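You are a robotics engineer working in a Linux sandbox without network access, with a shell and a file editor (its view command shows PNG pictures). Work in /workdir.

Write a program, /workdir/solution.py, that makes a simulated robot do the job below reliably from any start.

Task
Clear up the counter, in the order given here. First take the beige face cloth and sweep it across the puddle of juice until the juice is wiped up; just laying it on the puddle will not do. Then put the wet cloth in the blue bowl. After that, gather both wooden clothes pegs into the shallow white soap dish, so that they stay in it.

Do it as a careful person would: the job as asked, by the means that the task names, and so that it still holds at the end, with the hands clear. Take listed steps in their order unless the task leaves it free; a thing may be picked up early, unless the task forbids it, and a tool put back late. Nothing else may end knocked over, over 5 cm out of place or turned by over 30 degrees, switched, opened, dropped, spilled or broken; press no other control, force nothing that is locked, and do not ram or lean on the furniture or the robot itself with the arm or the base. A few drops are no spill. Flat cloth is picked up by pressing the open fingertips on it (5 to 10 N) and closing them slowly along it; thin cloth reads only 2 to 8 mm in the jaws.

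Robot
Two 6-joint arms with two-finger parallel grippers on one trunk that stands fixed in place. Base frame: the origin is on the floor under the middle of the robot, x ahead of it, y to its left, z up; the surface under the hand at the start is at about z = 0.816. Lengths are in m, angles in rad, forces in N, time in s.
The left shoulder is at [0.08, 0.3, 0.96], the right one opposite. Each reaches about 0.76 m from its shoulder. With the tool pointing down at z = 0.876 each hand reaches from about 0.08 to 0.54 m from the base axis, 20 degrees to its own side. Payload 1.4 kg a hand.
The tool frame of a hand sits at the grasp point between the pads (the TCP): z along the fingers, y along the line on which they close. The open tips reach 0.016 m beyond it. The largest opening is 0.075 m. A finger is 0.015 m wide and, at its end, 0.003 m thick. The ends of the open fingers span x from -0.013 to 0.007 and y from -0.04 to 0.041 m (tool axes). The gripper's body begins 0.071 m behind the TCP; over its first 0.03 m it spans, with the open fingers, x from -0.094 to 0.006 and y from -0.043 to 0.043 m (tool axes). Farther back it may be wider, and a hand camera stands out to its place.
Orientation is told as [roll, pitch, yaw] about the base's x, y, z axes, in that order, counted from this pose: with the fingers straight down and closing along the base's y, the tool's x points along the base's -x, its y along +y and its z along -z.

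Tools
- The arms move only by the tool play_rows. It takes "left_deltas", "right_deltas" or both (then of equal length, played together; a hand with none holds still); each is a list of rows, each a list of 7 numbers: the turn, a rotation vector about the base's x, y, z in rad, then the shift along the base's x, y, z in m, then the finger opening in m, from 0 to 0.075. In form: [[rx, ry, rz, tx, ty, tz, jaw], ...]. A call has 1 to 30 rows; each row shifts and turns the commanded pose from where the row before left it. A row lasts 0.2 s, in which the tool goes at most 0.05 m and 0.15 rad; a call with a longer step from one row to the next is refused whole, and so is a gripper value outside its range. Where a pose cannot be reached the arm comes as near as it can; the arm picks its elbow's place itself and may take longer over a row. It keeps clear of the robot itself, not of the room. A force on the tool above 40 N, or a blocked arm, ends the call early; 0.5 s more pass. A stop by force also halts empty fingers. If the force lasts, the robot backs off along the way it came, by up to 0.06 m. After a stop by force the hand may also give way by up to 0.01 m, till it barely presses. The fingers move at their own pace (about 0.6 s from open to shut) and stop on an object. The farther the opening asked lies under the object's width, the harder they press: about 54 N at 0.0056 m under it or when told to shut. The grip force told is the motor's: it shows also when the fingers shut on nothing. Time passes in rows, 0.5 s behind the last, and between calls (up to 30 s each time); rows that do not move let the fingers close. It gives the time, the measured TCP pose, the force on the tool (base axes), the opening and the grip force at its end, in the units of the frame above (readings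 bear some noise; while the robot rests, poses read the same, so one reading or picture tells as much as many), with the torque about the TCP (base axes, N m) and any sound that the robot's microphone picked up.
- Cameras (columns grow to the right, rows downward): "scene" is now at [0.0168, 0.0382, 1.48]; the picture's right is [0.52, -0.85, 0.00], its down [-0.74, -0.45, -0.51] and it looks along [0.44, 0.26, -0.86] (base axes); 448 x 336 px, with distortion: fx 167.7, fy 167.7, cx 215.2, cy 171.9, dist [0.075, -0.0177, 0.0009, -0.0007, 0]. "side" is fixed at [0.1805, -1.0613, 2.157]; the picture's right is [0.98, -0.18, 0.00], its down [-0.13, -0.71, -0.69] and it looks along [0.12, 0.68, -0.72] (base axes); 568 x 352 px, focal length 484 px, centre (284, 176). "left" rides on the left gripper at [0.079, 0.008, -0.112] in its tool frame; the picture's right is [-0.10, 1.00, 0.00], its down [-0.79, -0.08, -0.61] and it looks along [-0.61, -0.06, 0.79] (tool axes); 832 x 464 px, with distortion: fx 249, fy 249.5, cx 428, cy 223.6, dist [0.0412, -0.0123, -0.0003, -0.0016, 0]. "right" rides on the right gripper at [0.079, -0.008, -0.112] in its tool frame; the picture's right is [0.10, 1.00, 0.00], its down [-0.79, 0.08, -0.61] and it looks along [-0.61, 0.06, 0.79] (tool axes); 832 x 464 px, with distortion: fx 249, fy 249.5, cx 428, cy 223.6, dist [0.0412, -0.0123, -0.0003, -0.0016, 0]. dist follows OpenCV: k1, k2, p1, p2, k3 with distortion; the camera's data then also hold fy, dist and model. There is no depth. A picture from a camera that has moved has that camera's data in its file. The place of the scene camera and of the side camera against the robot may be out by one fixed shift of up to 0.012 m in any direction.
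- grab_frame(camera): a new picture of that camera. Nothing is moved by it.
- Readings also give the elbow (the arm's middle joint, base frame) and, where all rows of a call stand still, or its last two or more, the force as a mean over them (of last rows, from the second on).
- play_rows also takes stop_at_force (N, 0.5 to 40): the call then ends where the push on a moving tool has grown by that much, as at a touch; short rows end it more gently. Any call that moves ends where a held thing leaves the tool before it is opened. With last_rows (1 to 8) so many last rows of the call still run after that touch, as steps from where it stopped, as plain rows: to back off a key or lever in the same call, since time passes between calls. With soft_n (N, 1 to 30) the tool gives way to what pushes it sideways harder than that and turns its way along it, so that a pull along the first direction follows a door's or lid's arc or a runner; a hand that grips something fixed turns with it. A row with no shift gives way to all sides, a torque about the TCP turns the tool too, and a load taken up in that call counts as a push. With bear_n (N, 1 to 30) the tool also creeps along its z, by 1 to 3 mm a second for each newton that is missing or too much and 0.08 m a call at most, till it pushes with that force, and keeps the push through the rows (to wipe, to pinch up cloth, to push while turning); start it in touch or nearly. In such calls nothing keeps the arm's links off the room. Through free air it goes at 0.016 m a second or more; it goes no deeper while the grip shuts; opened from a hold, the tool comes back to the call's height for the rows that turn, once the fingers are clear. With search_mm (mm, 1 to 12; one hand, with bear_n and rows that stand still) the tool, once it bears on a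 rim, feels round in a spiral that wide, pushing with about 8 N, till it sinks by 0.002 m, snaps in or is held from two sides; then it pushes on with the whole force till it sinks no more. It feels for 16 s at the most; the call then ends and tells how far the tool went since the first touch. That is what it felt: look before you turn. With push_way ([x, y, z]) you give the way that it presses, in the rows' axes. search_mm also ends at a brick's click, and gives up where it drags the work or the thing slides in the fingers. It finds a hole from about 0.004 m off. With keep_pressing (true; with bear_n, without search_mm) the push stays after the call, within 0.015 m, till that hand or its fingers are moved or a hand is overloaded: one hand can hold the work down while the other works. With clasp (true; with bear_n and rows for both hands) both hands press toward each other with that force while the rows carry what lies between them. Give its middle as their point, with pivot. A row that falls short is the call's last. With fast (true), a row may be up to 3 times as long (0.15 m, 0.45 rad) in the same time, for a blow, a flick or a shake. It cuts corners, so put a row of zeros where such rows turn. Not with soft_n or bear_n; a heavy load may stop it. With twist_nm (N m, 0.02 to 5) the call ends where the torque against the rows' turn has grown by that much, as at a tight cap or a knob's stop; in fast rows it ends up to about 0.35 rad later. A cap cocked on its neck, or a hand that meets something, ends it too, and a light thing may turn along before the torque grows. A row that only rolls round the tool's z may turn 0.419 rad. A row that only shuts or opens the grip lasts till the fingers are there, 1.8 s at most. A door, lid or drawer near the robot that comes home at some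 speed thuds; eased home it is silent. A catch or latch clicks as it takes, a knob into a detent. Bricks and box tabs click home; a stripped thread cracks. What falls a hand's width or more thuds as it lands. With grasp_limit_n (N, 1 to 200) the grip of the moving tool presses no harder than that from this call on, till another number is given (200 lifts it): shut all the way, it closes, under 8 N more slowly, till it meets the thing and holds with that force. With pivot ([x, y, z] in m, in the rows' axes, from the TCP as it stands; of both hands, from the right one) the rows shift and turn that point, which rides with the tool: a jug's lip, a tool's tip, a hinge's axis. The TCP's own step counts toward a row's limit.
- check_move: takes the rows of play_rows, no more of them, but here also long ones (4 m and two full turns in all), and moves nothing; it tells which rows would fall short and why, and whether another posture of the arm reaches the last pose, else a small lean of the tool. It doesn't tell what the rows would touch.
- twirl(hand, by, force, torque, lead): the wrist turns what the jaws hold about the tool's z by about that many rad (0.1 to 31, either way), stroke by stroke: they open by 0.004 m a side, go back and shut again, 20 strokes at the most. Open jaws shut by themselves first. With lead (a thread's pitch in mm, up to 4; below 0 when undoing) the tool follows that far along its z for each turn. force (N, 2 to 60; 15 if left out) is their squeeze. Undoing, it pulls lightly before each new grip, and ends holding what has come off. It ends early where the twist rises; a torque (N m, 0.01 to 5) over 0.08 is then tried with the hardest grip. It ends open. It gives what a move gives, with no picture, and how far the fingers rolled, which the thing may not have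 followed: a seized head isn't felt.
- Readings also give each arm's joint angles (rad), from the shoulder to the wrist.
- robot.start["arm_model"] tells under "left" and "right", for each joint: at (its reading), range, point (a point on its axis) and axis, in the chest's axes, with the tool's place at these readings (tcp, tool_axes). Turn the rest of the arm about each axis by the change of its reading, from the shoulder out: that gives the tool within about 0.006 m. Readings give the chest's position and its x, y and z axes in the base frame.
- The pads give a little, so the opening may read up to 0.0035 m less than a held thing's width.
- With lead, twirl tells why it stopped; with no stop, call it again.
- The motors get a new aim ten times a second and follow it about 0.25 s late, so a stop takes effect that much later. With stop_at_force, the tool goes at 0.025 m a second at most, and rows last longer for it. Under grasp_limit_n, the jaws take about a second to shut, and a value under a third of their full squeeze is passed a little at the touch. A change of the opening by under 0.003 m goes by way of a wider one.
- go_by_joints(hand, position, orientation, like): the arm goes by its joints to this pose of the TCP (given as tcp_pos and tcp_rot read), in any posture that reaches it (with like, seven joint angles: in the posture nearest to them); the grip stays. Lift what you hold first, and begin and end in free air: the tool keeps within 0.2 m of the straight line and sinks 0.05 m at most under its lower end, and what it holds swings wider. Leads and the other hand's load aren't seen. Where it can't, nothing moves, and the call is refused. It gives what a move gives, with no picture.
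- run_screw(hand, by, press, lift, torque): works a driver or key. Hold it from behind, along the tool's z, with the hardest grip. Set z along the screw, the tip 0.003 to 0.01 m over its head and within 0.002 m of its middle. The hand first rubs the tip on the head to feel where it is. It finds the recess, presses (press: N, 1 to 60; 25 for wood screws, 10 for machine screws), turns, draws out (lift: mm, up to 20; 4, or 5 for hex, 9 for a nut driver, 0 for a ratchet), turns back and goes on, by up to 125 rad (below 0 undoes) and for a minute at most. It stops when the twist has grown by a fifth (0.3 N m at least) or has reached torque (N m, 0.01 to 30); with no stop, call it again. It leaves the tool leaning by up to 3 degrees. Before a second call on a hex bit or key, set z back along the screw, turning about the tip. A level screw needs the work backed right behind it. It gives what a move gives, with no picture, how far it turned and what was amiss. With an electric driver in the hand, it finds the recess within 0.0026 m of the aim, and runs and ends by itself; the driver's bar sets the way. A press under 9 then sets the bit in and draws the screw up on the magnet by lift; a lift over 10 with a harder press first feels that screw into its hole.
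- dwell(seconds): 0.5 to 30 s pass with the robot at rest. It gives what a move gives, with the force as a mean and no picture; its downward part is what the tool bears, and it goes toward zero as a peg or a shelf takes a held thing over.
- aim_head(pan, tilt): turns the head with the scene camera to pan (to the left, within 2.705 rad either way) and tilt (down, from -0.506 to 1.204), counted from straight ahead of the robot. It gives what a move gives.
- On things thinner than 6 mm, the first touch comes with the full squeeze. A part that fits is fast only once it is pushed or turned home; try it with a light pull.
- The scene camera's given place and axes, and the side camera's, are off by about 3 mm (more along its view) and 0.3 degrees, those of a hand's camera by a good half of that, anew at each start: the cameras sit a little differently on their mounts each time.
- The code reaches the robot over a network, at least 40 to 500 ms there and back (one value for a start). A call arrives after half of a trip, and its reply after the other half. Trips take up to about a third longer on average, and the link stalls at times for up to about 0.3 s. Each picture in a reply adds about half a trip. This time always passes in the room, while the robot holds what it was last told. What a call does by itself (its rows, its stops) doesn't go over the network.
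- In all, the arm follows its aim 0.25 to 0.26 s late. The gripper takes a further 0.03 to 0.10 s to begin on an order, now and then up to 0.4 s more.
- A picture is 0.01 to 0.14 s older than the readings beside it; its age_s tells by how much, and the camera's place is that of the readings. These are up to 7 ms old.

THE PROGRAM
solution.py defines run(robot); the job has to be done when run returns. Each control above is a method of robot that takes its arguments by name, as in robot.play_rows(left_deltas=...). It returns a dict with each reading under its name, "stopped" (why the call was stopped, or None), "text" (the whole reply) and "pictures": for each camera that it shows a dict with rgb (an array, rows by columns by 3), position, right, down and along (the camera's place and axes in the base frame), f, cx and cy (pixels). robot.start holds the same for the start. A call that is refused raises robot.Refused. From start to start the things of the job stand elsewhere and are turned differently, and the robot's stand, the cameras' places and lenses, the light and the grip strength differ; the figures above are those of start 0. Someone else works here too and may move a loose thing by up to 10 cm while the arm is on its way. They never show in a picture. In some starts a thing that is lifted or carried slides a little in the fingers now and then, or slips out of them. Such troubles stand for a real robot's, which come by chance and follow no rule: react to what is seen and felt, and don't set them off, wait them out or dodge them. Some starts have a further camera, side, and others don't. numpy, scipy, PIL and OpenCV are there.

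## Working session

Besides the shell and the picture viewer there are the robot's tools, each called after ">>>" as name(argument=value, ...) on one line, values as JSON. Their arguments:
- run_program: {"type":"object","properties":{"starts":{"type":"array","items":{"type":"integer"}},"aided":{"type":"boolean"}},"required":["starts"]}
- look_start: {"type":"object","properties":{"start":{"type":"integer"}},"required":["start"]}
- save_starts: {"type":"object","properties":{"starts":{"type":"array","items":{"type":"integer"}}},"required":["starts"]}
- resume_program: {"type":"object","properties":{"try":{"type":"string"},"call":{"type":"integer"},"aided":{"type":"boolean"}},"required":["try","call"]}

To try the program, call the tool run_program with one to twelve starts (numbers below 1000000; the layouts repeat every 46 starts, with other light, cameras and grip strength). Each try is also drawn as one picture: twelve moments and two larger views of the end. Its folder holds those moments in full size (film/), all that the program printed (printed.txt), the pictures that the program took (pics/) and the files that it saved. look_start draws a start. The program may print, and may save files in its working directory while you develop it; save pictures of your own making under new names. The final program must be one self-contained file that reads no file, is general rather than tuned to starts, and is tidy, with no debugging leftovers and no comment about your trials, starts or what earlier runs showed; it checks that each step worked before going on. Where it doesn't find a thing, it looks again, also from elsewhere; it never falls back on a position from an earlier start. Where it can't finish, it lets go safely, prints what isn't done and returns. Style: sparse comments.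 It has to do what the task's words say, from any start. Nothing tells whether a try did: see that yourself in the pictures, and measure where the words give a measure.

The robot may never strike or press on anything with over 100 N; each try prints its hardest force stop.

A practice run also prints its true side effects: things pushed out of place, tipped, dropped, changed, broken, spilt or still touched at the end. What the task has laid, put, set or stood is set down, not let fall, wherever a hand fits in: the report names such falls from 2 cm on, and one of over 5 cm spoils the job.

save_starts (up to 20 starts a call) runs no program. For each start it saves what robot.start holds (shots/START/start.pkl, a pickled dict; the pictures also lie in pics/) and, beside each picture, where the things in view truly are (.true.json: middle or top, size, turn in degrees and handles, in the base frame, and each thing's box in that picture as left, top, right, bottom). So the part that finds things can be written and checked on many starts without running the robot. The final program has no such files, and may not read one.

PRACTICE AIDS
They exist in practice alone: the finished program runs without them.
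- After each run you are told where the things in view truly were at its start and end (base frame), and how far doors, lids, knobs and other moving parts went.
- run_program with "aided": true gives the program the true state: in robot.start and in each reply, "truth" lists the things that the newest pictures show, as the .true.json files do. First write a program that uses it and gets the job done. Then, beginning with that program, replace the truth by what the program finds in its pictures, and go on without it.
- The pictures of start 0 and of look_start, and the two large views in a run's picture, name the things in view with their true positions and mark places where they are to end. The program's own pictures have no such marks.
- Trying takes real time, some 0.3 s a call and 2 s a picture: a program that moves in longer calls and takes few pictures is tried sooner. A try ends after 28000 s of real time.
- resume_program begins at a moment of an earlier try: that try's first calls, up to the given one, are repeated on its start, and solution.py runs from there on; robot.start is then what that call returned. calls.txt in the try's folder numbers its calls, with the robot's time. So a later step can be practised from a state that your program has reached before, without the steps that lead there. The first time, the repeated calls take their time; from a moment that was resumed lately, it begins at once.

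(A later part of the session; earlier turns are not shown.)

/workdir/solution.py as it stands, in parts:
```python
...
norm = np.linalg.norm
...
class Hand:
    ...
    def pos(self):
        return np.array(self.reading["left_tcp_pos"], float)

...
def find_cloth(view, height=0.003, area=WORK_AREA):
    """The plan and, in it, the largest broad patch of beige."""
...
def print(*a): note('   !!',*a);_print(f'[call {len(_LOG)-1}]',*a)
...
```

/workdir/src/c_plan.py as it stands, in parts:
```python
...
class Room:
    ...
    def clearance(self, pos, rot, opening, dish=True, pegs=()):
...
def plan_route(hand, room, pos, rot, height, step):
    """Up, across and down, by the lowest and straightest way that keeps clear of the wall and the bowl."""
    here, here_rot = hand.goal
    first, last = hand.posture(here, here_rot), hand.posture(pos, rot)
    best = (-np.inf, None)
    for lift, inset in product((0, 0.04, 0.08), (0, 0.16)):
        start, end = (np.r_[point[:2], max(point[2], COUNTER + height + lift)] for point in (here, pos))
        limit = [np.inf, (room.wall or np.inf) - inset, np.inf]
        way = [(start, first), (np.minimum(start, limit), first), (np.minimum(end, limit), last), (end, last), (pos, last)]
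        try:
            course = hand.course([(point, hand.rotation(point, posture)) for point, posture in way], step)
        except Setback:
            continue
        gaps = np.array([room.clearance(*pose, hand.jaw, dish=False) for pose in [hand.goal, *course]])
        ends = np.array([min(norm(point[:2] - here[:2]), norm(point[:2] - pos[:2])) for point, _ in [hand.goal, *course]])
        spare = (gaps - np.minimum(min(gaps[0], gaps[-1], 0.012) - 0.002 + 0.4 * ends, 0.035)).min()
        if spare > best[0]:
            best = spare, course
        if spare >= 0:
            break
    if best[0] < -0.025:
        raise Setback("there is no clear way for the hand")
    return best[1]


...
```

```bash
cd /workdir && cat src/d_job.py
```

```text
LOOKOUTS = [((0.32, 0.22, 1.04), 0, 12), ((0.39, 0.20, 1.08), 0, 22), ((0.49, 0.30, 1.03), 0, 30),
            ((0.38, 0.02, 1.04), -15, 20), ((0.33, 0.33, 1.04), 0, 14), ((0.42, 0.14, 1.02), 25, 25)]
CLOTH_CLEAR, CLOTH_OVER_BOWL = 0.25, 0.32
FEW_DROPS, TRACE = 8, 0.04


class Job:
    def __init__(self, robot):
        self.robot, self.hand, self.room = robot, Hand(robot), Room()
        self.rest_pose, self.setbacks, self.strokes, self.stowings = None, 0, 0, 0
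        self.surveyed, self.wiped, self.in_bowl, self.missed = False, False, 0, []
        self.hand.view(robot.start["pictures"]["left"])

    def work(self, step, done, tries):
        """Look, and take the step anew until a look shows that it is done."""
        for left in range(tries, -1, -1):
            try:
                if not self.surveyed:
                    self.survey()
                if done() or not left:
                    return
                self.surveyed = False
                step()
            except (Setback, self.robot.Refused) as trouble:
                print(f"Setback: {trouble}")
                self.setbacks += 1
                self.let_go()

    def holding(self):
        return self.hand.jaw == 0 and self.hand.opening > 0.0012

    def let_go(self):
        """Set down whatever is still held, where it lay or else right below, and draw the hand up."""
        hand = self.hand
        for pose in (self.rest_pose, (at(hand.pos, 0.03), hand.goal[1])):
            with suppress(Setback, self.robot.Refused):
                if pose and self.holding():
                    self.travel(*pose, step=0.02)
                    break
        with suppress(Setback, self.robot.Refused):
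            hand.set_jaw(max(hand.jaw, min(hand.opening + 0.015, 0.075)))
        with suppress(Setback, self.robot.Refused):
            hand.move((at(hand.target, max(0.14, hand.target[2] - COUNTER)), hand.goal[1]))
        if norm(hand.target - hand.pos) > 0.015:
            hand.take_pose()

    def travel(self, pos, rot, height=0.14, step=0.03, jaw=None):
        self.hand.follow(plan_route(self.hand, self.room, pos, rot, height, step), jaw)

    def carry(self, *poses, step=0.02):
        self.hand.move(*poses, step=step)
        self.check_hold()

    def check_hold(self):
        if not self.holding():
            raise Setback("the load slipped out of the fingers")

    def miss(self, name, xy):
        """A close look failed: call for a new survey, unless one has since shown the thing at that place."""
        if all(norm(xy - earlier) > 0.012 for earlier in self.missed):
            self.missed.append(xy)
            raise Setback(f"the {name} is not seen where it was")

    def look_from(self, lookout, height=0.14):
        place, yaw, lean = lookout
        self.travel(np.maximum(place, at((-1, -1), height)), attitude(deg(yaw), deg(lean)), height)
        if self.hand.jaw:
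            self.hand.set_jaw(0)
        view = self.hand.look()
        self.hand.cast = self.hand.cast or view.cast
        return view

    def seek(self, find, name, height):
        for lookout in LOOKOUTS:
            found = find(self.look_from(lookout, height))
            self.check_hold()
            if found:
                return found
        raise Setback(f"the {name} is not in sight")

    def survey(self):
        """Look the counter over from one place after another until everything is accounted for."""
        room, views, dishes, bowls, loose = self.room, [], [], [], []
        room.cloth, room.laid = None, []
        for lookout in LOOKOUTS:
            view = self.look_from(lookout)
            if self.holding():
                raise Setback("something clings to the fingers")
            views.append(view)
            dish, bowl = find_dish(view), find_bowl(view)
            dishes, bowls = dishes + [dish] * bool(dish), bowls + [bowl] * bool(bowl)
            room.dish = max(dishes, key=lambda seen: seen.score, default=room.dish)
            room.bowl = max(bowls, key=lambda seen: seen.score, default=room.bowl)
            room.wall = room.wall or find_wall(view)
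            pegs, laid = room.sort_pegs(view, dish if dish and norm(dish.xy - room.dish.xy) < 0.02 else room.dish)
            room.laid = max(laid if dish else laid[:1], room.laid, key=len)
            loose += [peg for peg in pegs if apart(peg, loose)]
            room.pegs = [peg for peg in loose if apart(peg, room.laid)]
            room.cloth = max(filter(None, [room.cloth, find_cloth(view)]), key=lambda seen: seen.mask.sum(), default=None)
            room.puddle = find_puddle(view) if room.puddle is None else room.puddle
            if len(views) > 1 and room.bowl and room.puddle is not None:
                cloth_clear = self.judge_cloth(views)
                if cloth_clear and dishes and bowls and room.wall and len(room.pegs + room.laid) > 1:
                    break
        for name in ("dish", "bowl", "wall", "puddle"):
            if getattr(room, name) is None:
                raise Setback(f"the {name} is not in sight")
        room.front = min(room.front, *(thing.xy[0] for thing in (room.dish, room.bowl, *room.pegs)))
        if not self.strokes:
            clutter = find_clutter(views[min(2, len(views) - 1)])
            room.clutter = clutter[cKDTree(room.puddle).query(clutter)[0] > 0.015]
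        self.surveyed = True

    def judge_cloth(self, views):
        """Note how much of the cloth lies in the bowl and whether the juice is gone; tell if the views suffice."""
        room = self.room
        points = np.concatenate([find_stowed(view, room.bowl) for view in views[:2]])
        self.in_bowl = np.mean(norm(points - room.bowl.xy, axis=1) < BOWL_RADIUS + 0.008) if len(points) > 600 else 0
        juice, share = max((find_juice(view, room.puddle) for view in views), key=lambda sight: sight[1])
        clean = len(juice) < TRACE * len(room.puddle)
        self.wiped = self.strokes > 0 and clean and share > 0.8
        room.juice = room.puddle if not self.strokes else [] if clean else juice
        return share > 0.95 if self.in_bowl > 0.35 else room.cloth and len(views) > 2

    def stowed(self):
        return self.in_bowl > (0.93 if self.stowings < 3 else 0.7)

    def cloth_done(self):
        return self.wiped and self.stowed()

    def pegs_done(self):
        return len(self.room.laid) > 1 and not self.room.pegs

    def use_cloth(self):
        if self.in_bowl > 0.35:
            self.pinch_in_bowl()
        else:
            self.pinch_on_counter()
        if self.in_bowl <= 0.35 or not self.wiped:
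            self.wipe()
        self.stow()

    def pinch_on_counter(self):
        hand, room = self.hand, self.room
        if room.cloth is None:
            raise Setback("the cloth is not in sight")
        spot, rot = plan_pinch(hand, room, room.cloth)
        self.travel(tips_at(spot - 0.03 * heading(hand.arm.bearing(spot)), 0.075, rot), rot, jaw=0.06)
        cloth = find_cloth(hand.look())
        if cloth is None or not still_lies(room.cloth, cloth, spot):
            self.miss("cloth", spot)
        self.pinch(spot, rot, 0.018)

    def pinch_in_bowl(self):
        hand, spot = self.hand, self.room.bowl.xy
        rot = attitude(hand.arm.bearing(spot), deg(10))
        rot = hand.leaned(tips_at(spot, 0.05, rot), rot)
        self.travel(tips_at(spot, 0.13, rot), rot, jaw=0.05)
        self.pinch(spot, rot, 0.04)

    def pinch(self, spot, rot, height):
        hand = self.hand
        hand.approach(tips_at(spot, height, rot), rot, 0.005)
        hand.press(0.03, 0.021)
        with suppress(Setback):  # a fold that is still forming may be reported as lost
            hand.set_jaw(*np.linspace(hand.jaw, 0, 9)[1:])
        hand.set_jaw(0)
        if not self.holding():
            raise Setback("the fingers shut without the cloth")
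        hand.shift(0.03 * UP)
        self.rest_pose = hand.goal
        self.carry((at(hand.target, CLOTH_CLEAR + height - 0.018), rot), step=0.015)

    def wipe(self):
        juice = self.room.juice if len(self.room.juice) else self.juice_left()
        for _ in range(4):
            if len(juice) >= FEW_DROPS:
                self.sweep(juice)
                juice = self.juice_left()

    def sweep(self, juice):
        """Lower the cloth behind the juice and draw it across in a zigzag."""
        start, end, rot = plan_stroke(self.hand, self.room, juice)
        back = (start - end) / norm(start - end)
        line = np.linspace(start, end, int(norm(start - end) / 0.02) + 2)
        line[1:-1] += np.outer(0.02 * (-1) ** np.arange(len(line) - 2), [-back[1], back[0]])
        self.carry((at(start, CLOTH_CLEAR), rot))
        self.carry((tips_at(start + 0.01 * back, 0.06, rot), rot), (tips_at(start, 0.012, rot), rot), step=0.015)
        self.strokes += 1
        self.carry(*[(tips_at(xy, 0.005, rot), rot) for xy in line], step=0.008)
        self.carry((tips_at(end + 0.01 * back, 0.08, rot), rot), (at(end + 0.05 * back, CLOTH_CLEAR), rot), step=0.015)

    def juice_left(self):
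        """Hold the cloth aside and look at the puddle's place."""
        hand, room = self.hand, self.room
        aside = np.minimum(room.puddle.mean(0) + [-0.095, 0.17], [np.inf, room.wall - 0.115])
        for yaw in (0, 20):
            self.carry((at(aside, CLOTH_CLEAR), attitude(deg(yaw), deg(14))))
            view = hand.look()
            pegs = room.sort_pegs(view, room.dish)[0]
            room.pegs = pegs + [peg for peg in room.pegs if apart(peg, pegs)]
            juice, share = find_juice(view, room.puddle, find_held(view, hand.pos))
            if share > 0.85 or len(juice) >= FEW_DROPS:
                break
        return juice

    def dip(self):
        """Hang the cloth into the bowl, making sure of the bowl's place; return the spot and the rotation."""
        hand, room, confirmed = self.hand, self.room, False
        self.carry((at(hand.target, CLOTH_OVER_BOWL - 0.02), hand.goal[1]))
        for _ in range(4):
            yaw = hand.arm.bearing(room.bowl.xy)
            over, rot = room.bowl.xy - 0.025 * heading(yaw), attitude(yaw, deg(20))
            self.carry((at(over, CLOTH_OVER_BOWL), rot))
            offset = sideways_hang(hand.look(), hand.pos, yaw)
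            self.carry((at(over - offset, CLOTH_OVER_BOWL - 0.02), rot), (at(over - offset, 0.145), rot), step=0.012)
            bowl = find_bowl(hand.look())
            found = bowl and norm(bowl.xy - room.bowl.xy) < 0.03
            if found or confirmed:
                room.bowl = bowl if found else room.bowl
                return room.bowl.xy - 0.02 * heading(yaw) - offset / 2, rot
            self.carry((at(over, CLOTH_OVER_BOWL), rot))
            before, room.bowl = room.bowl, self.seek(find_bowl, "bowl", CLOTH_OVER_BOWL - 0.02)
            confirmed = norm(before.xy - room.bowl.xy) < 0.025
        raise Setback("the bowl keeps changing its place")

    def stow(self):
        """Let the cloth down into the bowl, draw in what hangs over the rim, and open only once it rests."""
        hand, room = self.hand, self.room
        spot, rot = self.dip()
        self.carry((at(spot, 0.06), rot), step=0.012)
        for height in (0.15, 0.19, 0.23):
            outward = find_overhang(hand.look(), room.bowl)
            if outward is None:
                break
            spot = room.bowl.xy - 0.02 * outward
            self.carry((at(spot - 0.025 * outward, height), rot), (at(spot, 0.06), rot), step=0.012)
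        self.rest_pose = hand.goal
        hand.set_jaw(*[hand.opening + 0.025] * 2)
        self.stowings += 1
        hand.move((at(hand.target, 0.17), rot))

    def move_peg(self):
        hand, room = self.hand, self.room
        if not room.pegs:
            raise Setback("a peg is not in sight")
        room.pegs.sort(key=lambda peg: -peg.lift)
        peg = room.pegs.pop(self.setbacks % len(room.pegs))
        for _ in range(3):
            grip = plan_grip(hand, room, peg, room.pegs)
            if grip is None:
                return self.shove_peg(peg)
            rot, slide = turn(grip.yaw * UP) @ grip.hold, grip.slide * heading(grip.yaw)
            self.travel(tips_at(peg.xy + slide, 0.075 + peg.lift, rot, grip.opening), rot, 0.12, jaw=grip.opening)
            found = find_pegs(hand.look(), room.dish, around(peg.xy, 0.12))
            found = [seen for seen in found if norm(seen.xy - peg.xy) < 0.035 and apart(seen, room.pegs + room.laid)]
            if not found:
                self.miss("peg", peg.xy)
            before, peg = peg, min(found, key=lambda seen: norm(seen.xy - peg.xy), default=peg)
            if alike(peg, before):
                break
        self.pick_peg(peg.xy + slide, peg.lift, rot)
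        self.lay_peg(grip)

    def touch_down(self, xy, height, rot):
        """Bring the fingertips exactly over xy, then down until they bear on what is at about that height."""
        hand = self.hand
        hand.approach(tips_at(xy, height + 0.016, rot, hand.jaw), rot)
        hand.press(hand.pos[2] - tips_at(xy, height - 0.007, rot, min(hand.jaw, PEG_WIDTH))[2], 0.013)

    def shove_peg(self, peg):
        hand = self.hand
        (entry, start, end), rot = plan_shove(hand, self.room, peg, self.room.pegs)
        self.travel(tips_at(entry, 0.07, rot), rot, 0.12, jaw=0.004)
        self.touch_down(entry, 0, rot)
        hand.shift(np.r_[start - entry, 0.006], 0.005)
        hand.shift(np.r_[end - start, 0], 0.005)
        hand.shift(np.r_[entry - start, 0])
        hand.shift(0.05 * UP)

    def pick_peg(self, xy, height, rot):
        hand, room = self.hand, self.room
        self.touch_down(xy, height, rot)
        hand.set_jaw(0.02, 0, 0)
        both = 0.02 < hand.opening < 0.025 and not room.laid and dish_distance(xy, room.dish.angle, room.dish.xy) > 0.03
        if not (0.0085 < hand.opening < 0.0135 or both):
            hand.set_jaw(*[min(hand.opening + 0.015, 0.075)] * 2)
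            raise Setback("the fingers did not shut on the peg alone")
        self.rest_pose = hand.target + 0.006 * UP, rot
        hand.shift(0.05 * UP)
        self.check_hold()

    def lay_peg(self, grip):
        hand, room, confirmed = self.hand, self.room, False
        for _ in range(4):
            plan = plan_drop(hand, room, grip.hold, grip.slide)
            if plan is None:
                raise Setback("the dish is out of reach")
            _, spot, rot = plan
            self.travel(tips_at(spot, 0.07, rot), rot, 0.11, step=0.02)
            self.check_hold()
            before, dish = room.dish, find_dish(hand.look(), around(spot, 0.22), 0.42)
            found = dish and alike(dish, before)
            if found or confirmed:
                break
            room.shift_dish(self.seek(find_dish, "dish", 0.14))
            confirmed = alike(room.dish, before)
        else:
            raise Setback("the dish keeps changing its place")
        hand.approach(tips_at(spot + dish.xy - before.xy if found else spot, 0.03, rot), rot)
        hand.press(0.024, 0.011)
        self.rest_pose = hand.goal
        hand.set_jaw(*[hand.opening + 0.011] * 2)
        hand.shift(0.05 * UP)


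def run(robot):
    job = Job(robot)
    job.work(job.use_cloth, job.cloth_done, 7)
    if job.strokes and job.in_bowl > 0.5:
        job.work(job.move_peg, job.pegs_done, 12)
    for done, failing in ((job.wiped, "the juice is not wiped up"), (job.stowed(), "the cloth is not in the bowl"),
                          (job.pegs_done(), "the pegs are not both in the dish")):
        if not done:
            print(f"Not done: {failing}")
```

```bash
cd /workdir && awk 'length > 120 {print FILENAME": "FNR": "length": "$0}' src/*.py; cat dev/wrap.py; cat dev/sm.sh; cat dev/t13.py; ls runs | tail -5; python3 -m pyflakes solution.py 2>&1 | head
```

```text
src/c_plan.py: 71: 123:         way = [(start, first), (np.minimum(start, limit), first), (np.minimum(end, limit), last), (end, last), (pos, last)]
src/c_plan.py: 77: 122:         ends = np.array([min(norm(point[:2] - here[:2]), norm(point[:2] - pos[:2])) for point, _ in [hand.goal, *course]])
src/c_plan.py: 185: 121:         cost = 1.2 * (abs(twist) + abs(bank)) + 0.3 * abs(lean) + 3 * swing + 1500 * abs(slide) + 1000 * (0.04 - opening)
src/d_job.py: 101: 122:             room.cloth = max(filter(None, [room.cloth, find_cloth(view)]), key=lambda seen: seen.mask.sum(), default=None)


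import pickle as _pk, traceback as _tb
_LOG=[];_TXT=[]
def note(*a): _TXT.append(' '.join(str(np.round(x,4)) if isinstance(x,(np.ndarray,float,np.floating)) else str(x) for x in a))
class _Rec:
    def __init__(s,r): s._r=r;s.start=r.start;s.Refused=r.Refused;_LOG.append(('start',{},r.start))
    def __getattr__(s,n):
        f=getattr(s._r,n)
        def g(**k):
            r=f(**k)
            lite=dict(r);lite['pictures']={c:{a:b for a,b in p.items() if a!='rgb'}|{'png':cv2.imencode('.jpg',p['rgb'],[1,97,cv2.IMWRITE_JPEG_SAMPLING_FACTOR,cv2.IMWRITE_JPEG_SAMPLING_FACTOR_444])[1].tobytes()} for c,p in r.get('pictures',{}).items()}
            _LOG.append((n,k,lite))
            st=[x.name for x in _tb.extract_stack()[:-1] if x.filename.endswith('solution.py') or x.filename=='<string>']
            if 'left_tcp_pos' in r:
                extra=[l[:110] for l in r['text'].split('\n') if not l.startswith(('time_s','left_','right_','chest','head','left joints','right joints'))]
                note(len(_LOG)-1,r['time_s'],'/'.join(st[-4:]),r['left_tcp_pos'],np.degrees(r['left_tcp_rot']).round(),'F',r['left_wrist_force'],'jaw',r['left_opening'],r['left_finger_force'],extra or '')
            else: note(len(_LOG)-1,n,k if n=='grab_frame' else '','/'.join(st[-4:]))
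            return r
        return g
def _spy(name,show):
    f=globals()[name]
    def g(*a,**k):
        r=f(*a,**k);note('   #',name,show(r));return r
    globals()[name]=g
_r3=lambda p:None if p is None else [round(float(x),3) for x in np.hstack(p)]
_spy('find_dish',_r3);_spy('find_bowl',_r3);_spy('find_pegs',lambda r:[_r3(p) for p in r]);_spy('find_juice',lambda r:(len(r[0]),round(float(r[1]),2)))
_spy('sideways_hang',_r3);_spy('find_overhang',_r3);_spy('still_lies',bool)
_sv=Job.survey
def _c(s):
    _sv(s);r=s.room;note('   = survey in_bowl',s.in_bowl,'wiped',s.wiped,'dish',_r3(r.dish),'bowl',_r3(r.bowl),'loose',[_r3(p) for p in r.pegs],'laid',[_r3(p) for p in r.laid])
Job.survey=_c
_print=print
def print(*a): note('   !!',*a);_print(f'[call {len(_LOG)-1}]',*a)
_run=run
def run(robot):
    try: _run(_Rec(robot))
    finally:
        _pk.dump(_LOG,open('log.pkl','wb'));open('notes.txt','w').write('\n'.join(_TXT)+'\n')
# usage: sm.sh prefix
for d in $(ls -d /workdir/runs/$1*); do echo "== $(basename $d)"; grep -h "overhang\|!!\|= survey\|juice_left" -A0 $d/notes.txt >/dev/null
awk '/juice_left/ && /grab_frame/ {j=1} /# find_juice/ && j {printf "J%s%s ",$3,$4; j=0} /# find_overhang/ {printf "O:%s ",$3} /!!/ {$1="";printf "\n  !!%s\n",substr($0,1,110)} /= survey/ {printf "[in %s w %s] ",$4,$6} /pinch\/set_jaw/ {for(i=1;i<=NF;i++) if($i=="jaw") p=$(i+1)"/"$(i+2)} /pinch\/shift/ {printf "P%s ",p}' $d/notes.txt; echo; done
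from rp import *
ims=[]
for r in runs(sys.argv[1]):
    L=open(f'/workdir/runs/{r}/notes.txt').read().split('\n')
    idx=[int(l.split()[0]) for l in L if 'grab_frame' in l and 'juice_left' in l]
    vs=views(r);pud=find_puddle(vs[2]);m=pud.mean(0)
    for v in [vs[2]]+[v for v in vs if v.call in idx]+[vs[-1]]:
        plan=v.plan(0,around(m,.1),.001);im=rgbplan(v,plan).astype(float);im=np.clip((im-im.mean(2,keepdims=True))*2+im*1.2,0,255).astype(np.uint8)
        edge=cKDTree(pud).query(plan.xy)[0]<.003;im[edge&~morph(edge,cv2.MORPH_ERODE,3)]=(0,255,0)
        ims.append(up(im,r[4:]+' '+str(v.call)))
sheet(ims,8,'a.png');print(len(ims))
023_start242
023_start244
023_start268
023_start271
023_start274
python3.13: No module named pyflakes
```

```bash
cd /workdir && python3 - <<'E'
import re
def sub(f,a,b):
    s=open(f).read(); assert s.count(a)==1,(f,a,s.count(a)); open(f,'w').write(s.replace(a,b))
sub('src/c_plan.py','''        way = [(start, first), (np.minimum(start, limit), first), (np.minimum(end, limit), last), (end, last), (pos, last)]
''','''        way = [(start, first), (np.minimum(start, limit), first),
               (np.minimum(end, limit), last), (end, last), (pos, last)]
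''')
sub('src/c_plan.py','''        gaps = np.array([room.clearance(*pose, hand.jaw, dish=False) for pose in [hand.goal, *course]])
        ends = np.array([min(norm(point[:2] - here[:2]), norm(point[:2] - pos[:2])) for point, _ in [hand.goal, *course]])
''','''        poses = [hand.goal, *course]
        gaps = np.array([room.clearance(*pose, hand.jaw, dish=False) for pose in poses])
        ends = np.array([min(norm(point[:2] - here[:2]), norm(point[:2] - pos[:2])) for point, _ in poses])
''')
sub('src/c_plan.py','''        cost = 1.2 * (abs(twist) + abs(bank)) + 0.3 * abs(lean) + 3 * swing + 1500 * abs(slide) + 1000 * (0.04 - opening)
''','''        cost = 1.2 * (abs(twist) + abs(bank)) + 0.3 * abs(lean) + 3 * swing
        cost += 1500 * abs(slide) + 1000 * (0.04 - opening)
''')
sub('src/d_job.py','''            room.cloth = max(filter(None, [room.cloth, find_cloth(view)]), key=lambda seen: seen.mask.sum(), default=None)
''','''            cloths = filter(None, [room.cloth, find_cloth(view)])
            room.cloth = max(cloths, key=lambda seen: seen.mask.sum(), default=None)
''')
E
awk 'length > 120' src/*.py; sh mk.sh; python3 - <<'E'
import ast,re
s=open('/workdir/solution.py').read().split('import pickle as _pk')[0]
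t=ast.parse(s)
names=[n.name for n in ast.walk(t) if isinstance(n,(ast.FunctionDef,ast.ClassDef))]+[x.id for n in t.body if isinstance(n,ast.Assign) for x in ast.walk(n.targets[0]) if isinstance(x,ast.Name)]
for n in names:
    if len(re.findall(r'\b'+n+r'\b',s))<2: print('unused',n)
E
```

```text
1219 solution.py
unused TIP
```

>>> run_program(starts=[1012,1013,1014,1015,1016,1017,1018,1019,1020,1021,1022,1023])

```text
start 1012: the program ran to its end; ended at 232 s after 102 calls; force stops 0; side effects: none; picture: runs/024_start1012/film.png
truly, at the start (base frame, m): face cloth middle [0.715, 0.378, 0.82]; small plastic bowl middle [0.515, 0.008, 0.852], turned 176.0 degrees; clothes peg middle [0.385, 0.293, 0.821], turned -11.0 degrees; soap dish middle [0.381, 0.492, 0.828], turned -101.0 degrees; clothes peg middle [0.361, 0.126, 0.821], turned 22.0 degrees; top towel drawer middle [0.543, 0.294, 0.657], slid to 0.0 (shut 0.0, open 0.4); nail brush middle [0.68, 0.18, 0.833], turned -5.0 degrees; sponge middle [0.68, 0.07, 0.832]
truly, at the end (base frame, m): face cloth middle [0.509, 0.004, 0.848]; small plastic bowl middle [0.515, 0.008, 0.852], turned 176.0 degrees; clothes peg middle [0.393, 0.482, 0.83], turned 67.0 degrees; soap dish middle [0.382, 0.492, 0.828], turned -101.0 degrees; clothes peg middle [0.37, 0.507, 0.83], turned 63.0 degrees; nail brush middle [0.68, 0.18, 0.833], turned -5.0 degrees; sponge middle [0.68, 0.07, 0.832]
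truly, parts that move: top towel drawer slides from 0 (shut) to 400 (open) mm: 0 at the start, 0 to 0 on the way, 0 at the end; shower gel bottle flip lid turns from 0 (shut) to 150 (open) degrees: -0 at the start, -0 to -0 on the way, -0 at the end; conditioner bottle flip lid turns from 0 (shut) to 150 (open) degrees: -0 at the start, -0 to -0 on the way, -0 at the end; cream cleaner flip lid turns from 0 (shut) to 150 (open) degrees: -0 at the start, -0 to -0 on the way, -0 at the end; second towel drawer slides from 0 (shut) to 400 (open) mm: 0 at the start, 0 to 0 on the way, 0 at the end; spray bottle trigger turns from 0 (shut) to 20 (open) degrees: -0 at the start, -0 to -0 on the way, -0 at the end
[call 51] Setback: the fingers did not shut on the peg alone

start 1013: the program ran to its end; ended at 166 s after 71 calls; force stops 0; side effects: none; picture: runs/024_start1013/film.png
truly, at the start (base frame, m): face cloth middle [0.715, 0.278, 0.82]; small plastic bowl middle [0.52, 0.0, 0.852], turned -90.0 degrees; clothes peg middle [0.388, 0.258, 0.821], turned -134.0 degrees; soap dish middle [0.496, 0.372, 0.828], turned -92.0 degrees; clothes peg middle [0.388, 0.013, 0.821], turned 23.0 degrees; top towel drawer middle [0.543, 0.194, 0.657], slid to 0.0 (shut 0.0, open 0.4); nail brush middle [0.68, 0.08, 0.833], turned -5.0 degrees; sponge middle [0.68, -0.03, 0.832]; left cupboard door middle [0.359, -0.291, 0.443], turned to 0.0 degrees (shut 0.0, open 95.0)
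truly, at the end (base frame, m): face cloth middle [0.51, -0.007, 0.849]; small plastic bowl middle [0.52, 0.0, 0.852], turned -90.0 degrees; clothes peg middle [0.515, 0.364, 0.83], turned -111.0 degrees; soap dish middle [0.496, 0.372, 0.828], turned -92.0 degrees; clothes peg middle [0.486, 0.374, 0.83], turned 69.0 degrees; sponge middle [0.68, -0.03, 0.832]; nail brush middle [0.68, 0.08, 0.833], turned -5.0 degrees; left cupboard door middle [0.359, -0.291, 0.443], turned to 0.0 degrees (shut 0.0, open 95.0)
truly, parts that move: top towel drawer slides from 0 (shut) to 400 (open) mm: 0 at the start, 0 to 0 on the way, 0 at the end; left cupboard door turns from 0 (shut) to 95 (open) degrees: 0 at the start, 0 to 0 on the way, 0 at the end; shower gel bottle flip lid turns from 0 (shut) to 150 (open) degrees: -0 at the start, -0 to -0 on the way, -0 at the end; conditioner bottle flip lid turns from 0 (shut) to 150 (open) degrees: -0 at the start, -0 to -0 on the way, -0 at the end; cream cleaner flip lid turns from 0 (shut) to 150 (open) degrees: -0 at the start, -0 to -0 on the way, -0 at the end; second towel drawer slides from 0 (shut) to 400 (open) mm: 0 at the start, 0 to 0 on the way, 0 at the end

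start 1014: the program ran to its end; ended at 196 s after 84 calls; force stops 0; side effects: none; picture: runs/024_start1014/film.png
truly, at the start (base frame, m): face cloth middle [0.765, 0.328, 0.82]; small plastic bowl middle [0.504, -0.018, 0.852], turned -83.0 degrees; clothes peg middle [0.449, 0.296, 0.821], turned -44.0 degrees; soap dish middle [0.551, 0.418, 0.828], turned -33.0 degrees; clothes peg middle [0.42, 0.184, 0.821], turned 62.0 degrees; top towel drawer middle [0.593, 0.244, 0.657], slid to 0.0 (shut 0.0, open 0.4); nail brush middle [0.73, 0.13, 0.833], turned -5.0 degrees; sponge middle [0.73, 0.02, 0.832]; left cupboard door middle [0.409, -0.241, 0.443], turned to 0.0 degrees (shut 0.0, open 95.0)
truly, at the end (base frame, m): face cloth middle [0.503, -0.017, 0.848]; small plastic bowl middle [0.504, -0.018, 0.852], turned -83.0 degrees; clothes peg middle [0.546, 0.407, 0.83], turned -17.0 degrees; soap dish middle [0.551, 0.418, 0.828], turned -33.0 degrees; clothes peg middle [0.56, 0.435, 0.83], turned 163.0 degrees; nail brush middle [0.73, 0.13, 0.833], turned -5.0 degrees; left cupboard door middle [0.409, -0.241, 0.443], turned to 0.0 degrees (shut 0.0, open 95.0)
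truly, parts that move: top towel drawer slides from 0 (shut) to 400 (open) mm: 0 at the start, 0 to 0 on the way, 0 at the end; left cupboard door turns from 0 (shut) to 95 (open) degrees: 0 at the start, 0 to 0 on the way, 0 at the end; shower gel bottle flip lid turns from 0 (shut) to 150 (open) degrees: -0 at the start, -0 to -0 on the way, -0 at the end; conditioner bottle flip lid turns from 0 (shut) to 150 (open) degrees: -0 at the start, -0 to -0 on the way, -0 at the end; cream cleaner flip lid turns from 0 (shut) to 150 (open) degrees: -0 at the start, -0 to -0 on the way, -0 at the end; second towel drawer slides from 0 (shut) to 400 (open) mm: 0 at the start, 0 to 0 on the way, 0 at the end

start 1015: the program ran to its end; ended at 189 s after 79 calls; force stops 0; side effects: none; picture: runs/024_start1015/film.png
truly, at the start (base frame, m): face cloth middle [0.765, 0.278, 0.82]; small plastic bowl middle [0.564, -0.082, 0.852], turned -84.0 degrees; clothes peg middle [0.411, 0.193, 0.821], turned -115.0 degrees; soap dish middle [0.481, 0.396, 0.828], turned 115.0 degrees; clothes peg middle [0.43, -0.006, 0.821], turned 116.0 degrees; top towel drawer middle [0.593, 0.194, 0.657], slid to 0.0 (shut 0.0, open 0.4); nail brush middle [0.73, 0.08, 0.833], turned -5.0 degrees; sponge middle [0.73, -0.03, 0.832]; left cupboard door middle [0.409, -0.291, 0.443], turned to 0.0 degrees (shut 0.0, open 95.0)
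truly, at the end (base frame, m): face cloth middle [0.569, -0.093, 0.851]; small plastic bowl middle [0.564, -0.082, 0.852], turned -84.0 degrees; clothes peg middle [0.473, 0.395, 0.83], turned -84.0 degrees; soap dish middle [0.482, 0.395, 0.828], turned 115.0 degrees; clothes peg middle [0.496, 0.399, 0.83], turned -84.0 degrees; sponge middle [0.73, -0.03, 0.832]; nail brush middle [0.73, 0.08, 0.833], turned -5.0 degrees; left cupboard door middle [0.409, -0.291, 0.443], turned to 0.0 degrees (shut 0.0, open 95.0)
truly, parts that move: top towel drawer slides from 0 (shut) to 400 (open) mm: 0 at the start, 0 to 0 on the way, 0 at the end; left cupboard door turns from 0 (shut) to 95 (open) degrees: 0 at the start, 0 to 0 on the way, 0 at the end; shower gel bottle flip lid turns from 0 (shut) to 150 (open) degrees: -0 at the start, -0 to -0 on the way, -0 at the end; second towel drawer slides from 0 (shut) to 400 (open) mm: 0 at the start, 0 to 0 on the way, 0 at the end; conditioner bottle flip lid turns from 0 (shut) to 150 (open) degrees: -0 at the start, -0 to -0 on the way, -0 at the end; cream cleaner flip lid turns from 0 (shut) to 150 (open) degrees: -0 at the start, -0 to -0 on the way, -0 at the end

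start 1016: the program ran to its end; ended at 226 s after 84 calls; force stops 0; side effects: none; picture: runs/024_start1016/film.png
truly, at the start (base frame, m): face cloth middle [0.715, 0.278, 0.82]; small plastic bowl middle [0.519, 0.01, 0.852], turned 179.0 degrees; clothes peg middle [0.42, 0.303, 0.821], turned 99.0 degrees; soap dish middle [0.524, 0.421, 0.828], turned 178.0 degrees; clothes peg middle [0.39, -0.021, 0.821], turned -55.0 degrees; top towel drawer middle [0.543, 0.194, 0.657], slid to 0.0 (shut 0.0, open 0.4); nail brush middle [0.68, 0.08, 0.833], turned -5.0 degrees; sponge middle [0.68, -0.03, 0.832]; left cupboard door middle [0.359, -0.291, 0.443], turned to 0.0 degrees (shut 0.0, open 95.0)
truly, at the end (base frame, m): face cloth middle [0.515, 0.019, 0.847]; small plastic bowl middle [0.519, 0.01, 0.852], turned 179.0 degrees; clothes peg middle [0.531, 0.419, 0.83], turned -173.0 degrees; soap dish middle [0.522, 0.424, 0.828], turned 176.0 degrees; clothes peg middle [0.518, 0.451, 0.831], turned 2.0 degrees; sponge middle [0.68, -0.03, 0.832]; nail brush middle [0.68, 0.08, 0.833], turned -5.0 degrees; left cupboard door middle [0.359, -0.291, 0.443], turned to 0.0 degrees (shut 0.0, open 95.0); top towel drawer middle [0.543, 0.194, 0.657], slid to 0.0 (shut 0.0, open 0.4)
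truly, parts that move: top towel drawer slides from 0 (shut) to 400 (open) mm: 0 at the start, 0 to 0 on the way, 0 at the end; left cupboard door turns from 0 (shut) to 95 (open) degrees: 0 at the start, 0 to 0 on the way, 0 at the end; shower gel bottle flip lid turns from 0 (shut) to 150 (open) degrees: -0 at the start, -0 to -0 on the way, -0 at the end; conditioner bottle flip lid turns from 0 (shut) to 150 (open) degrees: -0 at the start, -0 to -0 on the way, -0 at the end; cream cleaner flip lid turns from 0 (shut) to 150 (open) degrees: -0 at the start, -0 to -0 on the way, -0 at the end; second towel drawer slides from 0 (shut) to 400 (open) mm: 0 at the start, 0 to 0 on the way, 0 at the end; spray bottle trigger turns from 0 (shut) to 20 (open) degrees: -0 at the start, -0 to -0 on the way, -0 at the end

start 1017: the program ran to its end; ended at 159 s after 75 calls; force stops 0; side effects: none; picture: runs/024_start1017/film.png
truly, at the start (base frame, m): face cloth middle [0.715, 0.278, 0.82]; small plastic bowl middle [0.425, -0.043, 0.852], turned 91.0 degrees; clothes peg middle [0.406, 0.226, 0.821], turned 31.0 degrees; soap dish middle [0.469, 0.325, 0.828], turned 9.0 degrees; clothes peg middle [0.424, 0.131, 0.821], turned 5.0 degrees; top towel drawer middle [0.543, 0.194, 0.657], slid to 0.0 (shut 0.0, open 0.4); nail brush middle [0.68, 0.08, 0.833], turned -5.0 degrees; sponge middle [0.68, -0.03, 0.832]; left cupboard door middle [0.359, -0.291, 0.443], turned to 0.0 degrees (shut 0.0, open 95.0)
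truly, at the end (base frame, m): face cloth middle [0.421, -0.047, 0.848]; small plastic bowl middle [0.425, -0.043, 0.852], turned 91.0 degrees; clothes peg middle [0.462, 0.319, 0.83], turned 3.0 degrees; soap dish middle [0.468, 0.327, 0.828], turned 8.0 degrees; clothes peg middle [0.465, 0.351, 0.829], turned 9.0 degrees; sponge middle [0.68, -0.03, 0.832]; nail brush middle [0.68, 0.08, 0.833], turned -5.0 degrees; left cupboard door middle [0.359, -0.291, 0.443], turned to 0.0 degrees (shut 0.0, open 95.0)
truly, parts that move: top towel drawer slides from 0 (shut) to 400 (open) mm: 0 at the start, 0 to 0 on the way, 0 at the end; left cupboard door turns from 0 (shut) to 95 (open) degrees: 0 at the start, 0 to 0 on the way, 0 at the end; shower gel bottle flip lid turns from 0 (shut) to 150 (open) degrees: -0 at the start, -0 to -0 on the way, -0 at the end; conditioner bottle flip lid turns from 0 (shut) to 150 (open) degrees: -0 at the start, -0 to -0 on the way, -0 at the end; cream cleaner flip lid turns from 0 (shut) to 150 (open) degrees: -0 at the start, -0 to -0 on the way, -0 at the end; second towel drawer slides from 0 (shut) to 400 (open) mm: 0 at the start, 0 to 0 on the way, 0 at the end

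start 1018: the program ran to its end; ended at 258 s after 95 calls; force stops 0; side effects: none; picture: runs/024_start1018/film.png
truly, at the start (base frame, m): face cloth middle [0.765, 0.278, 0.82]; small plastic bowl middle [0.508, -0.031, 0.852], turned 85.0 degrees; clothes peg middle [0.466, 0.155, 0.821], turned 87.0 degrees; soap dish middle [0.515, 0.372, 0.828], turned -68.0 degrees; clothes peg middle [0.4, 0.211, 0.821], turned 88.0 degrees; top towel drawer middle [0.593, 0.194, 0.657], slid to 0.0 (shut 0.0, open 0.4); nail brush middle [0.73, 0.08, 0.833], turned -5.0 degrees; sponge middle [0.73, -0.03, 0.832]; left cupboard door middle [0.409, -0.291, 0.443], turned to 0.0 degrees (shut 0.0, open 95.0)
truly, at the end (base frame, m): face cloth middle [0.503, -0.039, 0.85]; small plastic bowl middle [0.508, -0.031, 0.852], turned 85.0 degrees; clothes peg middle [0.503, 0.373, 0.83], turned -87.0 degrees; soap dish middle [0.516, 0.372, 0.828], turned -68.0 degrees; clothes peg middle [0.533, 0.371, 0.83], turned -86.0 degrees; sponge middle [0.73, -0.03, 0.832]; nail brush middle [0.73, 0.08, 0.833], turned -5.0 degrees; left cupboard door middle [0.409, -0.291, 0.443], turned to 0.0 degrees (shut 0.0, open 95.0)
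truly, parts that move: top towel drawer slides from 0 (shut) to 400 (open) mm: 0 at the start, 0 to 0 on the way, 0 at the end; left cupboard door turns from 0 (shut) to 95 (open) degrees: 0 at the start, 0 to 0 on the way, 0 at the end; shower gel bottle flip lid turns from 0 (shut) to 150 (open) degrees: -0 at the start, -0 to -0 on the way, -0 at the end; second towel drawer slides from 0 (shut) to 400 (open) mm: 0 at the start, 0 to 0 on the way, 0 at the end; conditioner bottle flip lid turns from 0 (shut) to 150 (open) degrees: -0 at the start, -0 to -0 on the way, -0 at the end; cream cleaner flip lid turns from 0 (shut) to 150 (open) degrees: -0 at the start, -0 to -0 on the way, -0 at the end
[call 65] Setback: the fingers did not shut on the peg alone

start 1019: the program ran to its end; ended at 195 s after 82 calls; force stops 0; side effects: none; picture: runs/024_start1019/film.png
truly, at the start (base frame, m): face cloth middle [0.765, 0.328, 0.82]; small plastic bowl middle [0.519, -0.015, 0.852], turned -67.0 degrees; clothes peg middle [0.457, 0.227, 0.821], turned 88.0 degrees; soap dish middle [0.563, 0.373, 0.828], turned -152.0 degrees; clothes peg middle [0.548, 0.16, 0.821], turned -18.0 degrees; top towel drawer middle [0.593, 0.244, 0.657], slid to 0.0 (shut 0.0, open 0.4); nail brush middle [0.73, 0.13, 0.833], turned -5.0 degrees; sponge middle [0.73, 0.02, 0.832]; left cupboard door middle [0.409, -0.241, 0.443], turned to 0.0 degrees (shut 0.0, open 95.0)
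truly, at the end (base frame, m): face cloth middle [0.52, -0.008, 0.847]; small plastic bowl middle [0.519, -0.015, 0.852], turned -67.0 degrees; clothes peg middle [0.56, 0.351, 0.831], turned 15.0 degrees; soap dish middle [0.562, 0.373, 0.828], turned -152.0 degrees; clothes peg middle [0.56, 0.385, 0.83], turned 8.0 degrees; nail brush middle [0.73, 0.13, 0.833], turned -5.0 degrees; left cupboard door middle [0.409, -0.241, 0.443], turned to 0.0 degrees (shut 0.0, open 95.0)
truly, parts that move: top towel drawer slides from 0 (shut) to 400 (open) mm: 0 at the start, 0 to 0 on the way, 0 at the end; left cupboard door turns from 0 (shut) to 95 (open) degrees: 0 at the start, 0 to 0 on the way, 0 at the end; shower gel bottle flip lid turns from 0 (shut) to 150 (open) degrees: -0 at the start, -0 to -0 on the way, -0 at the end; conditioner bottle flip lid turns from 0 (shut) to 150 (open) degrees: -0 at the start, -0 to -0 on the way, -0 at the end; cream cleaner flip lid turns from 0 (shut) to 150 (open) degrees: -0 at the start, -0 to -0 on the way, -0 at the end; second towel drawer slides from 0 (shut) to 400 (open) mm: 0 at the start, 0 to 0 on the way, 0 at the end; spray bottle trigger turns from 0 (shut) to 20 (open) degrees: -0 at the start, -0 to -0 on the way, -0 at the end

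start 1020: the program ran to its end; ended at 213 s after 84 calls; force stops 0; side effects: none; picture: runs/024_start1020/film.png
truly, at the start (base frame, m): face cloth middle [0.765, 0.328, 0.82]; small plastic bowl middle [0.495, -0.056, 0.852], turned 1.0 degrees; clothes peg middle [0.425, 0.256, 0.821], turned 104.0 degrees; soap dish middle [0.459, 0.39, 0.828], turned -82.0 degrees; clothes peg middle [0.405, 0.092, 0.821], turned -152.0 degrees; top towel drawer middle [0.593, 0.244, 0.657], slid to 0.0 (shut 0.0, open 0.4); nail brush middle [0.73, 0.13, 0.833], turned -5.0 degrees; sponge middle [0.73, 0.02, 0.832]; left cupboard door middle [0.409, -0.241, 0.443], turned to 0.0 degrees (shut 0.0, open 95.0)
truly, at the end (base frame, m): face cloth middle [0.485, -0.061, 0.848]; small plastic bowl middle [0.495, -0.056, 0.852], turned 1.0 degrees; clothes peg middle [0.45, 0.396, 0.83], turned -102.0 degrees; soap dish middle [0.458, 0.39, 0.828], turned -82.0 degrees; clothes peg middle [0.475, 0.381, 0.83], turned -102.0 degrees; nail brush middle [0.73, 0.13, 0.833], turned -5.0 degrees; left cupboard door middle [0.409, -0.241, 0.443], turned to 0.0 degrees (shut 0.0, open 95.0)
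truly, parts that move: top towel drawer slides from 0 (shut) to 400 (open) mm: 0 at the start, 0 to 0 on the way, 0 at the end; left cupboard door turns from 0 (shut) to 95 (open) degrees: 0 at the start, 0 to 0 on the way, 0 at the end; shower gel bottle flip lid turns from 0 (shut) to 150 (open) degrees: -0 at the start, -0 to -0 on the way, -0 at the end; conditioner bottle flip lid turns from 0 (shut) to 150 (open) degrees: -0 at the start, -0 to -0 on the way, -0 at the end; cream cleaner flip lid turns from 0 (shut) to 150 (open) degrees: -0 at the start, -0 to -0 on the way, -0 at the end; second towel drawer slides from 0 (shut) to 400 (open) mm: 0 at the start, 0 to 0 on the way, 0 at the end; spray bottle trigger turns from 0 (shut) to 20 (open) degrees: -0 at the start, -0 to -0 on the way, -0 at the end
[call 42] Setback: the fingers did not shut on the peg alone

start 1021: the program ran to its end; ended at 245 s after 93 calls; force stops 0; side effects: none; picture: runs/024_start1021/film.png
truly, at the start (base frame, m): face cloth middle [0.715, 0.378, 0.82]; small plastic bowl middle [0.468, -0.014, 0.852], turned 165.0 degrees; clothes peg middle [0.478, 0.369, 0.821], turned 9.0 degrees; soap dish middle [0.5, 0.486, 0.828], turned -94.0 degrees; clothes peg middle [0.397, 0.269, 0.821], turned 55.0 degrees; top towel drawer middle [0.543, 0.294, 0.657], slid to 0.0 (shut 0.0, open 0.4); nail brush middle [0.68, 0.18, 0.833], turned -5.0 degrees; sponge middle [0.68, 0.07, 0.832]
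truly, at the end (base frame, m): face cloth middle [0.467, -0.01, 0.851]; small plastic bowl middle [0.468, -0.014, 0.852], turned 165.0 degrees; clothes peg middle [0.491, 0.499, 0.83], turned 87.0 degrees; soap dish middle [0.504, 0.486, 0.828], turned -95.0 degrees; clothes peg middle [0.528, 0.486, 0.829], turned 81.0 degrees; nail brush middle [0.68, 0.18, 0.833], turned -5.0 degrees; sponge middle [0.68, 0.07, 0.832]
truly, parts that move: top towel drawer slides from 0 (shut) to 400 (open) mm: 0 at the start, 0 to 0 on the way, 0 at the end; shower gel bottle flip lid turns from 0 (shut) to 150 (open) degrees: -0 at the start, -0 to -0 on the way, -0 at the end; conditioner bottle flip lid turns from 0 (shut) to 150 (open) degrees: -0 at the start, -0 to -0 on the way, -0 at the end; second towel drawer slides from 0 (shut) to 400 (open) mm: 0 at the start, 0 to 0 on the way, 0 at the end; cream cleaner flip lid turns from 0 (shut) to 150 (open) degrees: -0 at the start, -0 to -0 on the way, -0 at the end; spray bottle trigger turns from 0 (shut) to 20 (open) degrees: -0 at the start, -0 to -0 on the way, -0 at the end

start 1022: the program ran to its end; ended at 175 s after 73 calls; force stops 0; side effects: none; picture: runs/024_start1022/film.png
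truly, at the start (base frame, m): face cloth middle [0.765, 0.328, 0.82]; small plastic bowl middle [0.526, -0.022, 0.852], turned -3.0 degrees; clothes peg middle [0.409, 0.218, 0.821], turned 40.0 degrees; soap dish middle [0.49, 0.403, 0.828], turned 154.0 degrees; clothes peg middle [0.446, 0.127, 0.821], turned -89.0 degrees; top towel drawer middle [0.593, 0.244, 0.657], slid to 0.0 (shut 0.0, open 0.4); nail brush middle [0.73, 0.13, 0.833], turned -5.0 degrees; sponge middle [0.73, 0.02, 0.832]; left cupboard door middle [0.409, -0.241, 0.443], turned to 0.0 degrees (shut 0.0, open 95.0)
truly, at the end (base frame, m): face cloth middle [0.515, -0.023, 0.848]; small plastic bowl middle [0.526, -0.022, 0.852], turned -3.0 degrees; clothes peg middle [0.494, 0.426, 0.83], turned -18.0 degrees; soap dish middle [0.49, 0.404, 0.828], turned 154.0 degrees; clothes peg middle [0.483, 0.398, 0.83], turned -17.0 degrees; nail brush middle [0.73, 0.13, 0.833], turned -5.0 degrees; left cupboard door middle [0.409, -0.241, 0.443], turned to 0.0 degrees (shut 0.0, open 95.0)
truly, parts that move: top towel drawer slides from 0 (shut) to 400 (open) mm: 0 at the start, 0 to 0 on the way, 0 at the end; left cupboard door turns from 0 (shut) to 95 (open) degrees: 0 at the start, 0 to 0 on the way, 0 at the end; shower gel bottle flip lid turns from 0 (shut) to 150 (open) degrees: -0 at the start, -0 to -0 on the way, -0 at the end; conditioner bottle flip lid turns from 0 (shut) to 150 (open) degrees: -0 at the start, -0 to -0 on the way, -0 at the end; cream cleaner flip lid turns from 0 (shut) to 150 (open) degrees: -0 at the start, -0 to -0 on the way, -0 at the end; second towel drawer slides from 0 (shut) to 400 (open) mm: 0 at the start, 0 to 0 on the way, 0 at the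 end; spray bottle trigger turns from 0 (shut) to 20 (open) degrees: -0 at the start, -0 to -0 on the way, -0 at the end

start 1023: the program ran to its end; ended at 197 s after 86 calls; force stops 0; side effects: none; picture: runs/024_start1023/film.png
truly, at the start (base frame, m): face cloth middle [0.765, 0.378, 0.82]; small plastic bowl middle [0.507, 0.03, 0.852], turned 97.0 degrees; clothes peg middle [0.427, 0.313, 0.821], turned 56.0 degrees; soap dish middle [0.528, 0.505, 0.828], turned -96.0 degrees; clothes peg middle [0.511, 0.212, 0.821], turned -176.0 degrees; top towel drawer middle [0.593, 0.294, 0.657], slid to 0.0 (shut 0.0, open 0.4); nail brush middle [0.73, 0.18, 0.833], turned -5.0 degrees; sponge middle [0.73, 0.07, 0.832]
truly, at the end (base frame, m): face cloth middle [0.503, 0.033, 0.849]; small plastic bowl middle [0.507, 0.03, 0.852], turned 97.0 degrees; clothes peg middle [0.554, 0.494, 0.831], turned 81.0 degrees; soap dish middle [0.531, 0.505, 0.828], turned -95.0 degrees; clothes peg middle [0.525, 0.504, 0.83], turned -90.0 degrees; nail brush middle [0.73, 0.18, 0.833], turned -5.0 degrees; sponge middle [0.73, 0.07, 0.832]
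truly, parts that move: top towel drawer slides from 0 (shut) to 400 (open) mm: 0 at the start, 0 to 0 on the way, 0 at the end; shower gel bottle flip lid turns from 0 (shut) to 150 (open) degrees: -0 at the start, -0 to -0 on the way, -0 at the end; conditioner bottle flip lid turns from 0 (shut) to 150 (open) degrees: -0 at the start, -0 to -0 on the way, -0 at the end; cream cleaner flip lid turns from 0 (shut) to 150 (open) degrees: -0 at the start, -0 to -0 on the way, -0 at the end; second towel drawer slides from 0 (shut) to 400 (open) mm: 0 at the start, 0 to 0 on the way, 0 at the end; spray bottle trigger turns from 0 (shut) to 20 (open) degrees: -0 at the start, -0 to -0 on the way, -0 at the end
[call 42] Setback: the fingers did not shut on the peg alone
```

```bash
cd /workdir && sed -i '/^TIP = /d' src/a_base.py && sh dev/sm.sh 024 && cd dev && python3 t13.py 024
```

```text
== 024_start1012
[in 0 w False] P0.0037/53.9 J(35,1.0) J(5,1.0) O:None [in 1.0 w True] 
  !! Setback: the fingers did not shut on the peg alone
[in 1.0 w False] [in 1.0 w True] [in 1.0 w True] 
== 024_start1013
[in 0 w False] P0.0078/11.1 J(0,1.0) O:None [in 1.0 w True] [in 1.0 w True] [in 1.0 w True] 
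== 024_start1014
[in 0 w False] P0.004/56.7 J(69,0.89) J(0,0.85) O:None [in 1.0 w True] [in 1.0 w True] [in 1.0 w True] 
== 024_start1015
[in 0 w False] P0.0041/46.2 J(0,1.0) O:None [in 1.0 w True] [in 1.0 w True] [in 1.0 w True] 
== 024_start1016
[in 0 w False] P0.0038/56.6 J(12,0.91) J(5,0.9) O:None [in 1.0 w True] [in 1.0 w True] [in 1.0 w True] 
== 024_start1017
[in 0 w False] P0.0036/56.4 J(5,1.0) O:None [in 1.0 w True] [in 1.0 w True] [in 1.0 w True] 
== 024_start1018
[in 0 w False] P0.0064/8.7 J(0,0.97) O:None [in 1.0 w True] [in 1.0 w True] 
  !! Setback: the fingers did not shut on the peg alone
[in 1.0 w True] [in 1.0 w True] 
== 024_start1019
[in 0 w False] P0.0071/7.9 J(8,1.0) J(0,1.0) O:None [in 1.0 w True] [in 1.0 w True] [in 1.0 w True] 
== 024_start1020
[in 0 w False] P0.0072/5.8 J(0,0.96) O:None [in 1.0 w True] 
  !! Setback: the fingers did not shut on the peg alone
[in 1.0 w True] [in 1.0 w True] [in 1.0 w True] 
== 024_start1021
[in 0 w False] P0.0043/50.4 J(305,0.93) J(0,0.93) O:None [in 1.0 w True] [in 1.0 w True] [in 1.0 w True] 
== 024_start1022
[in 0 w False] P0.0036/44.3 J(0,0.92) O:None [in 1.0 w True] [in 1.0 w True] [in 1.0 w True] 
== 024_start1023
[in 0 w False] P0.004/37.5 J(0,0.99) O:None [in 1.0 w True] 
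  !! Setback: the fingers did not shut on the peg alone
[in 1.0 w True] [in 1.0 w True] [in 1.0 w True] 
41
```

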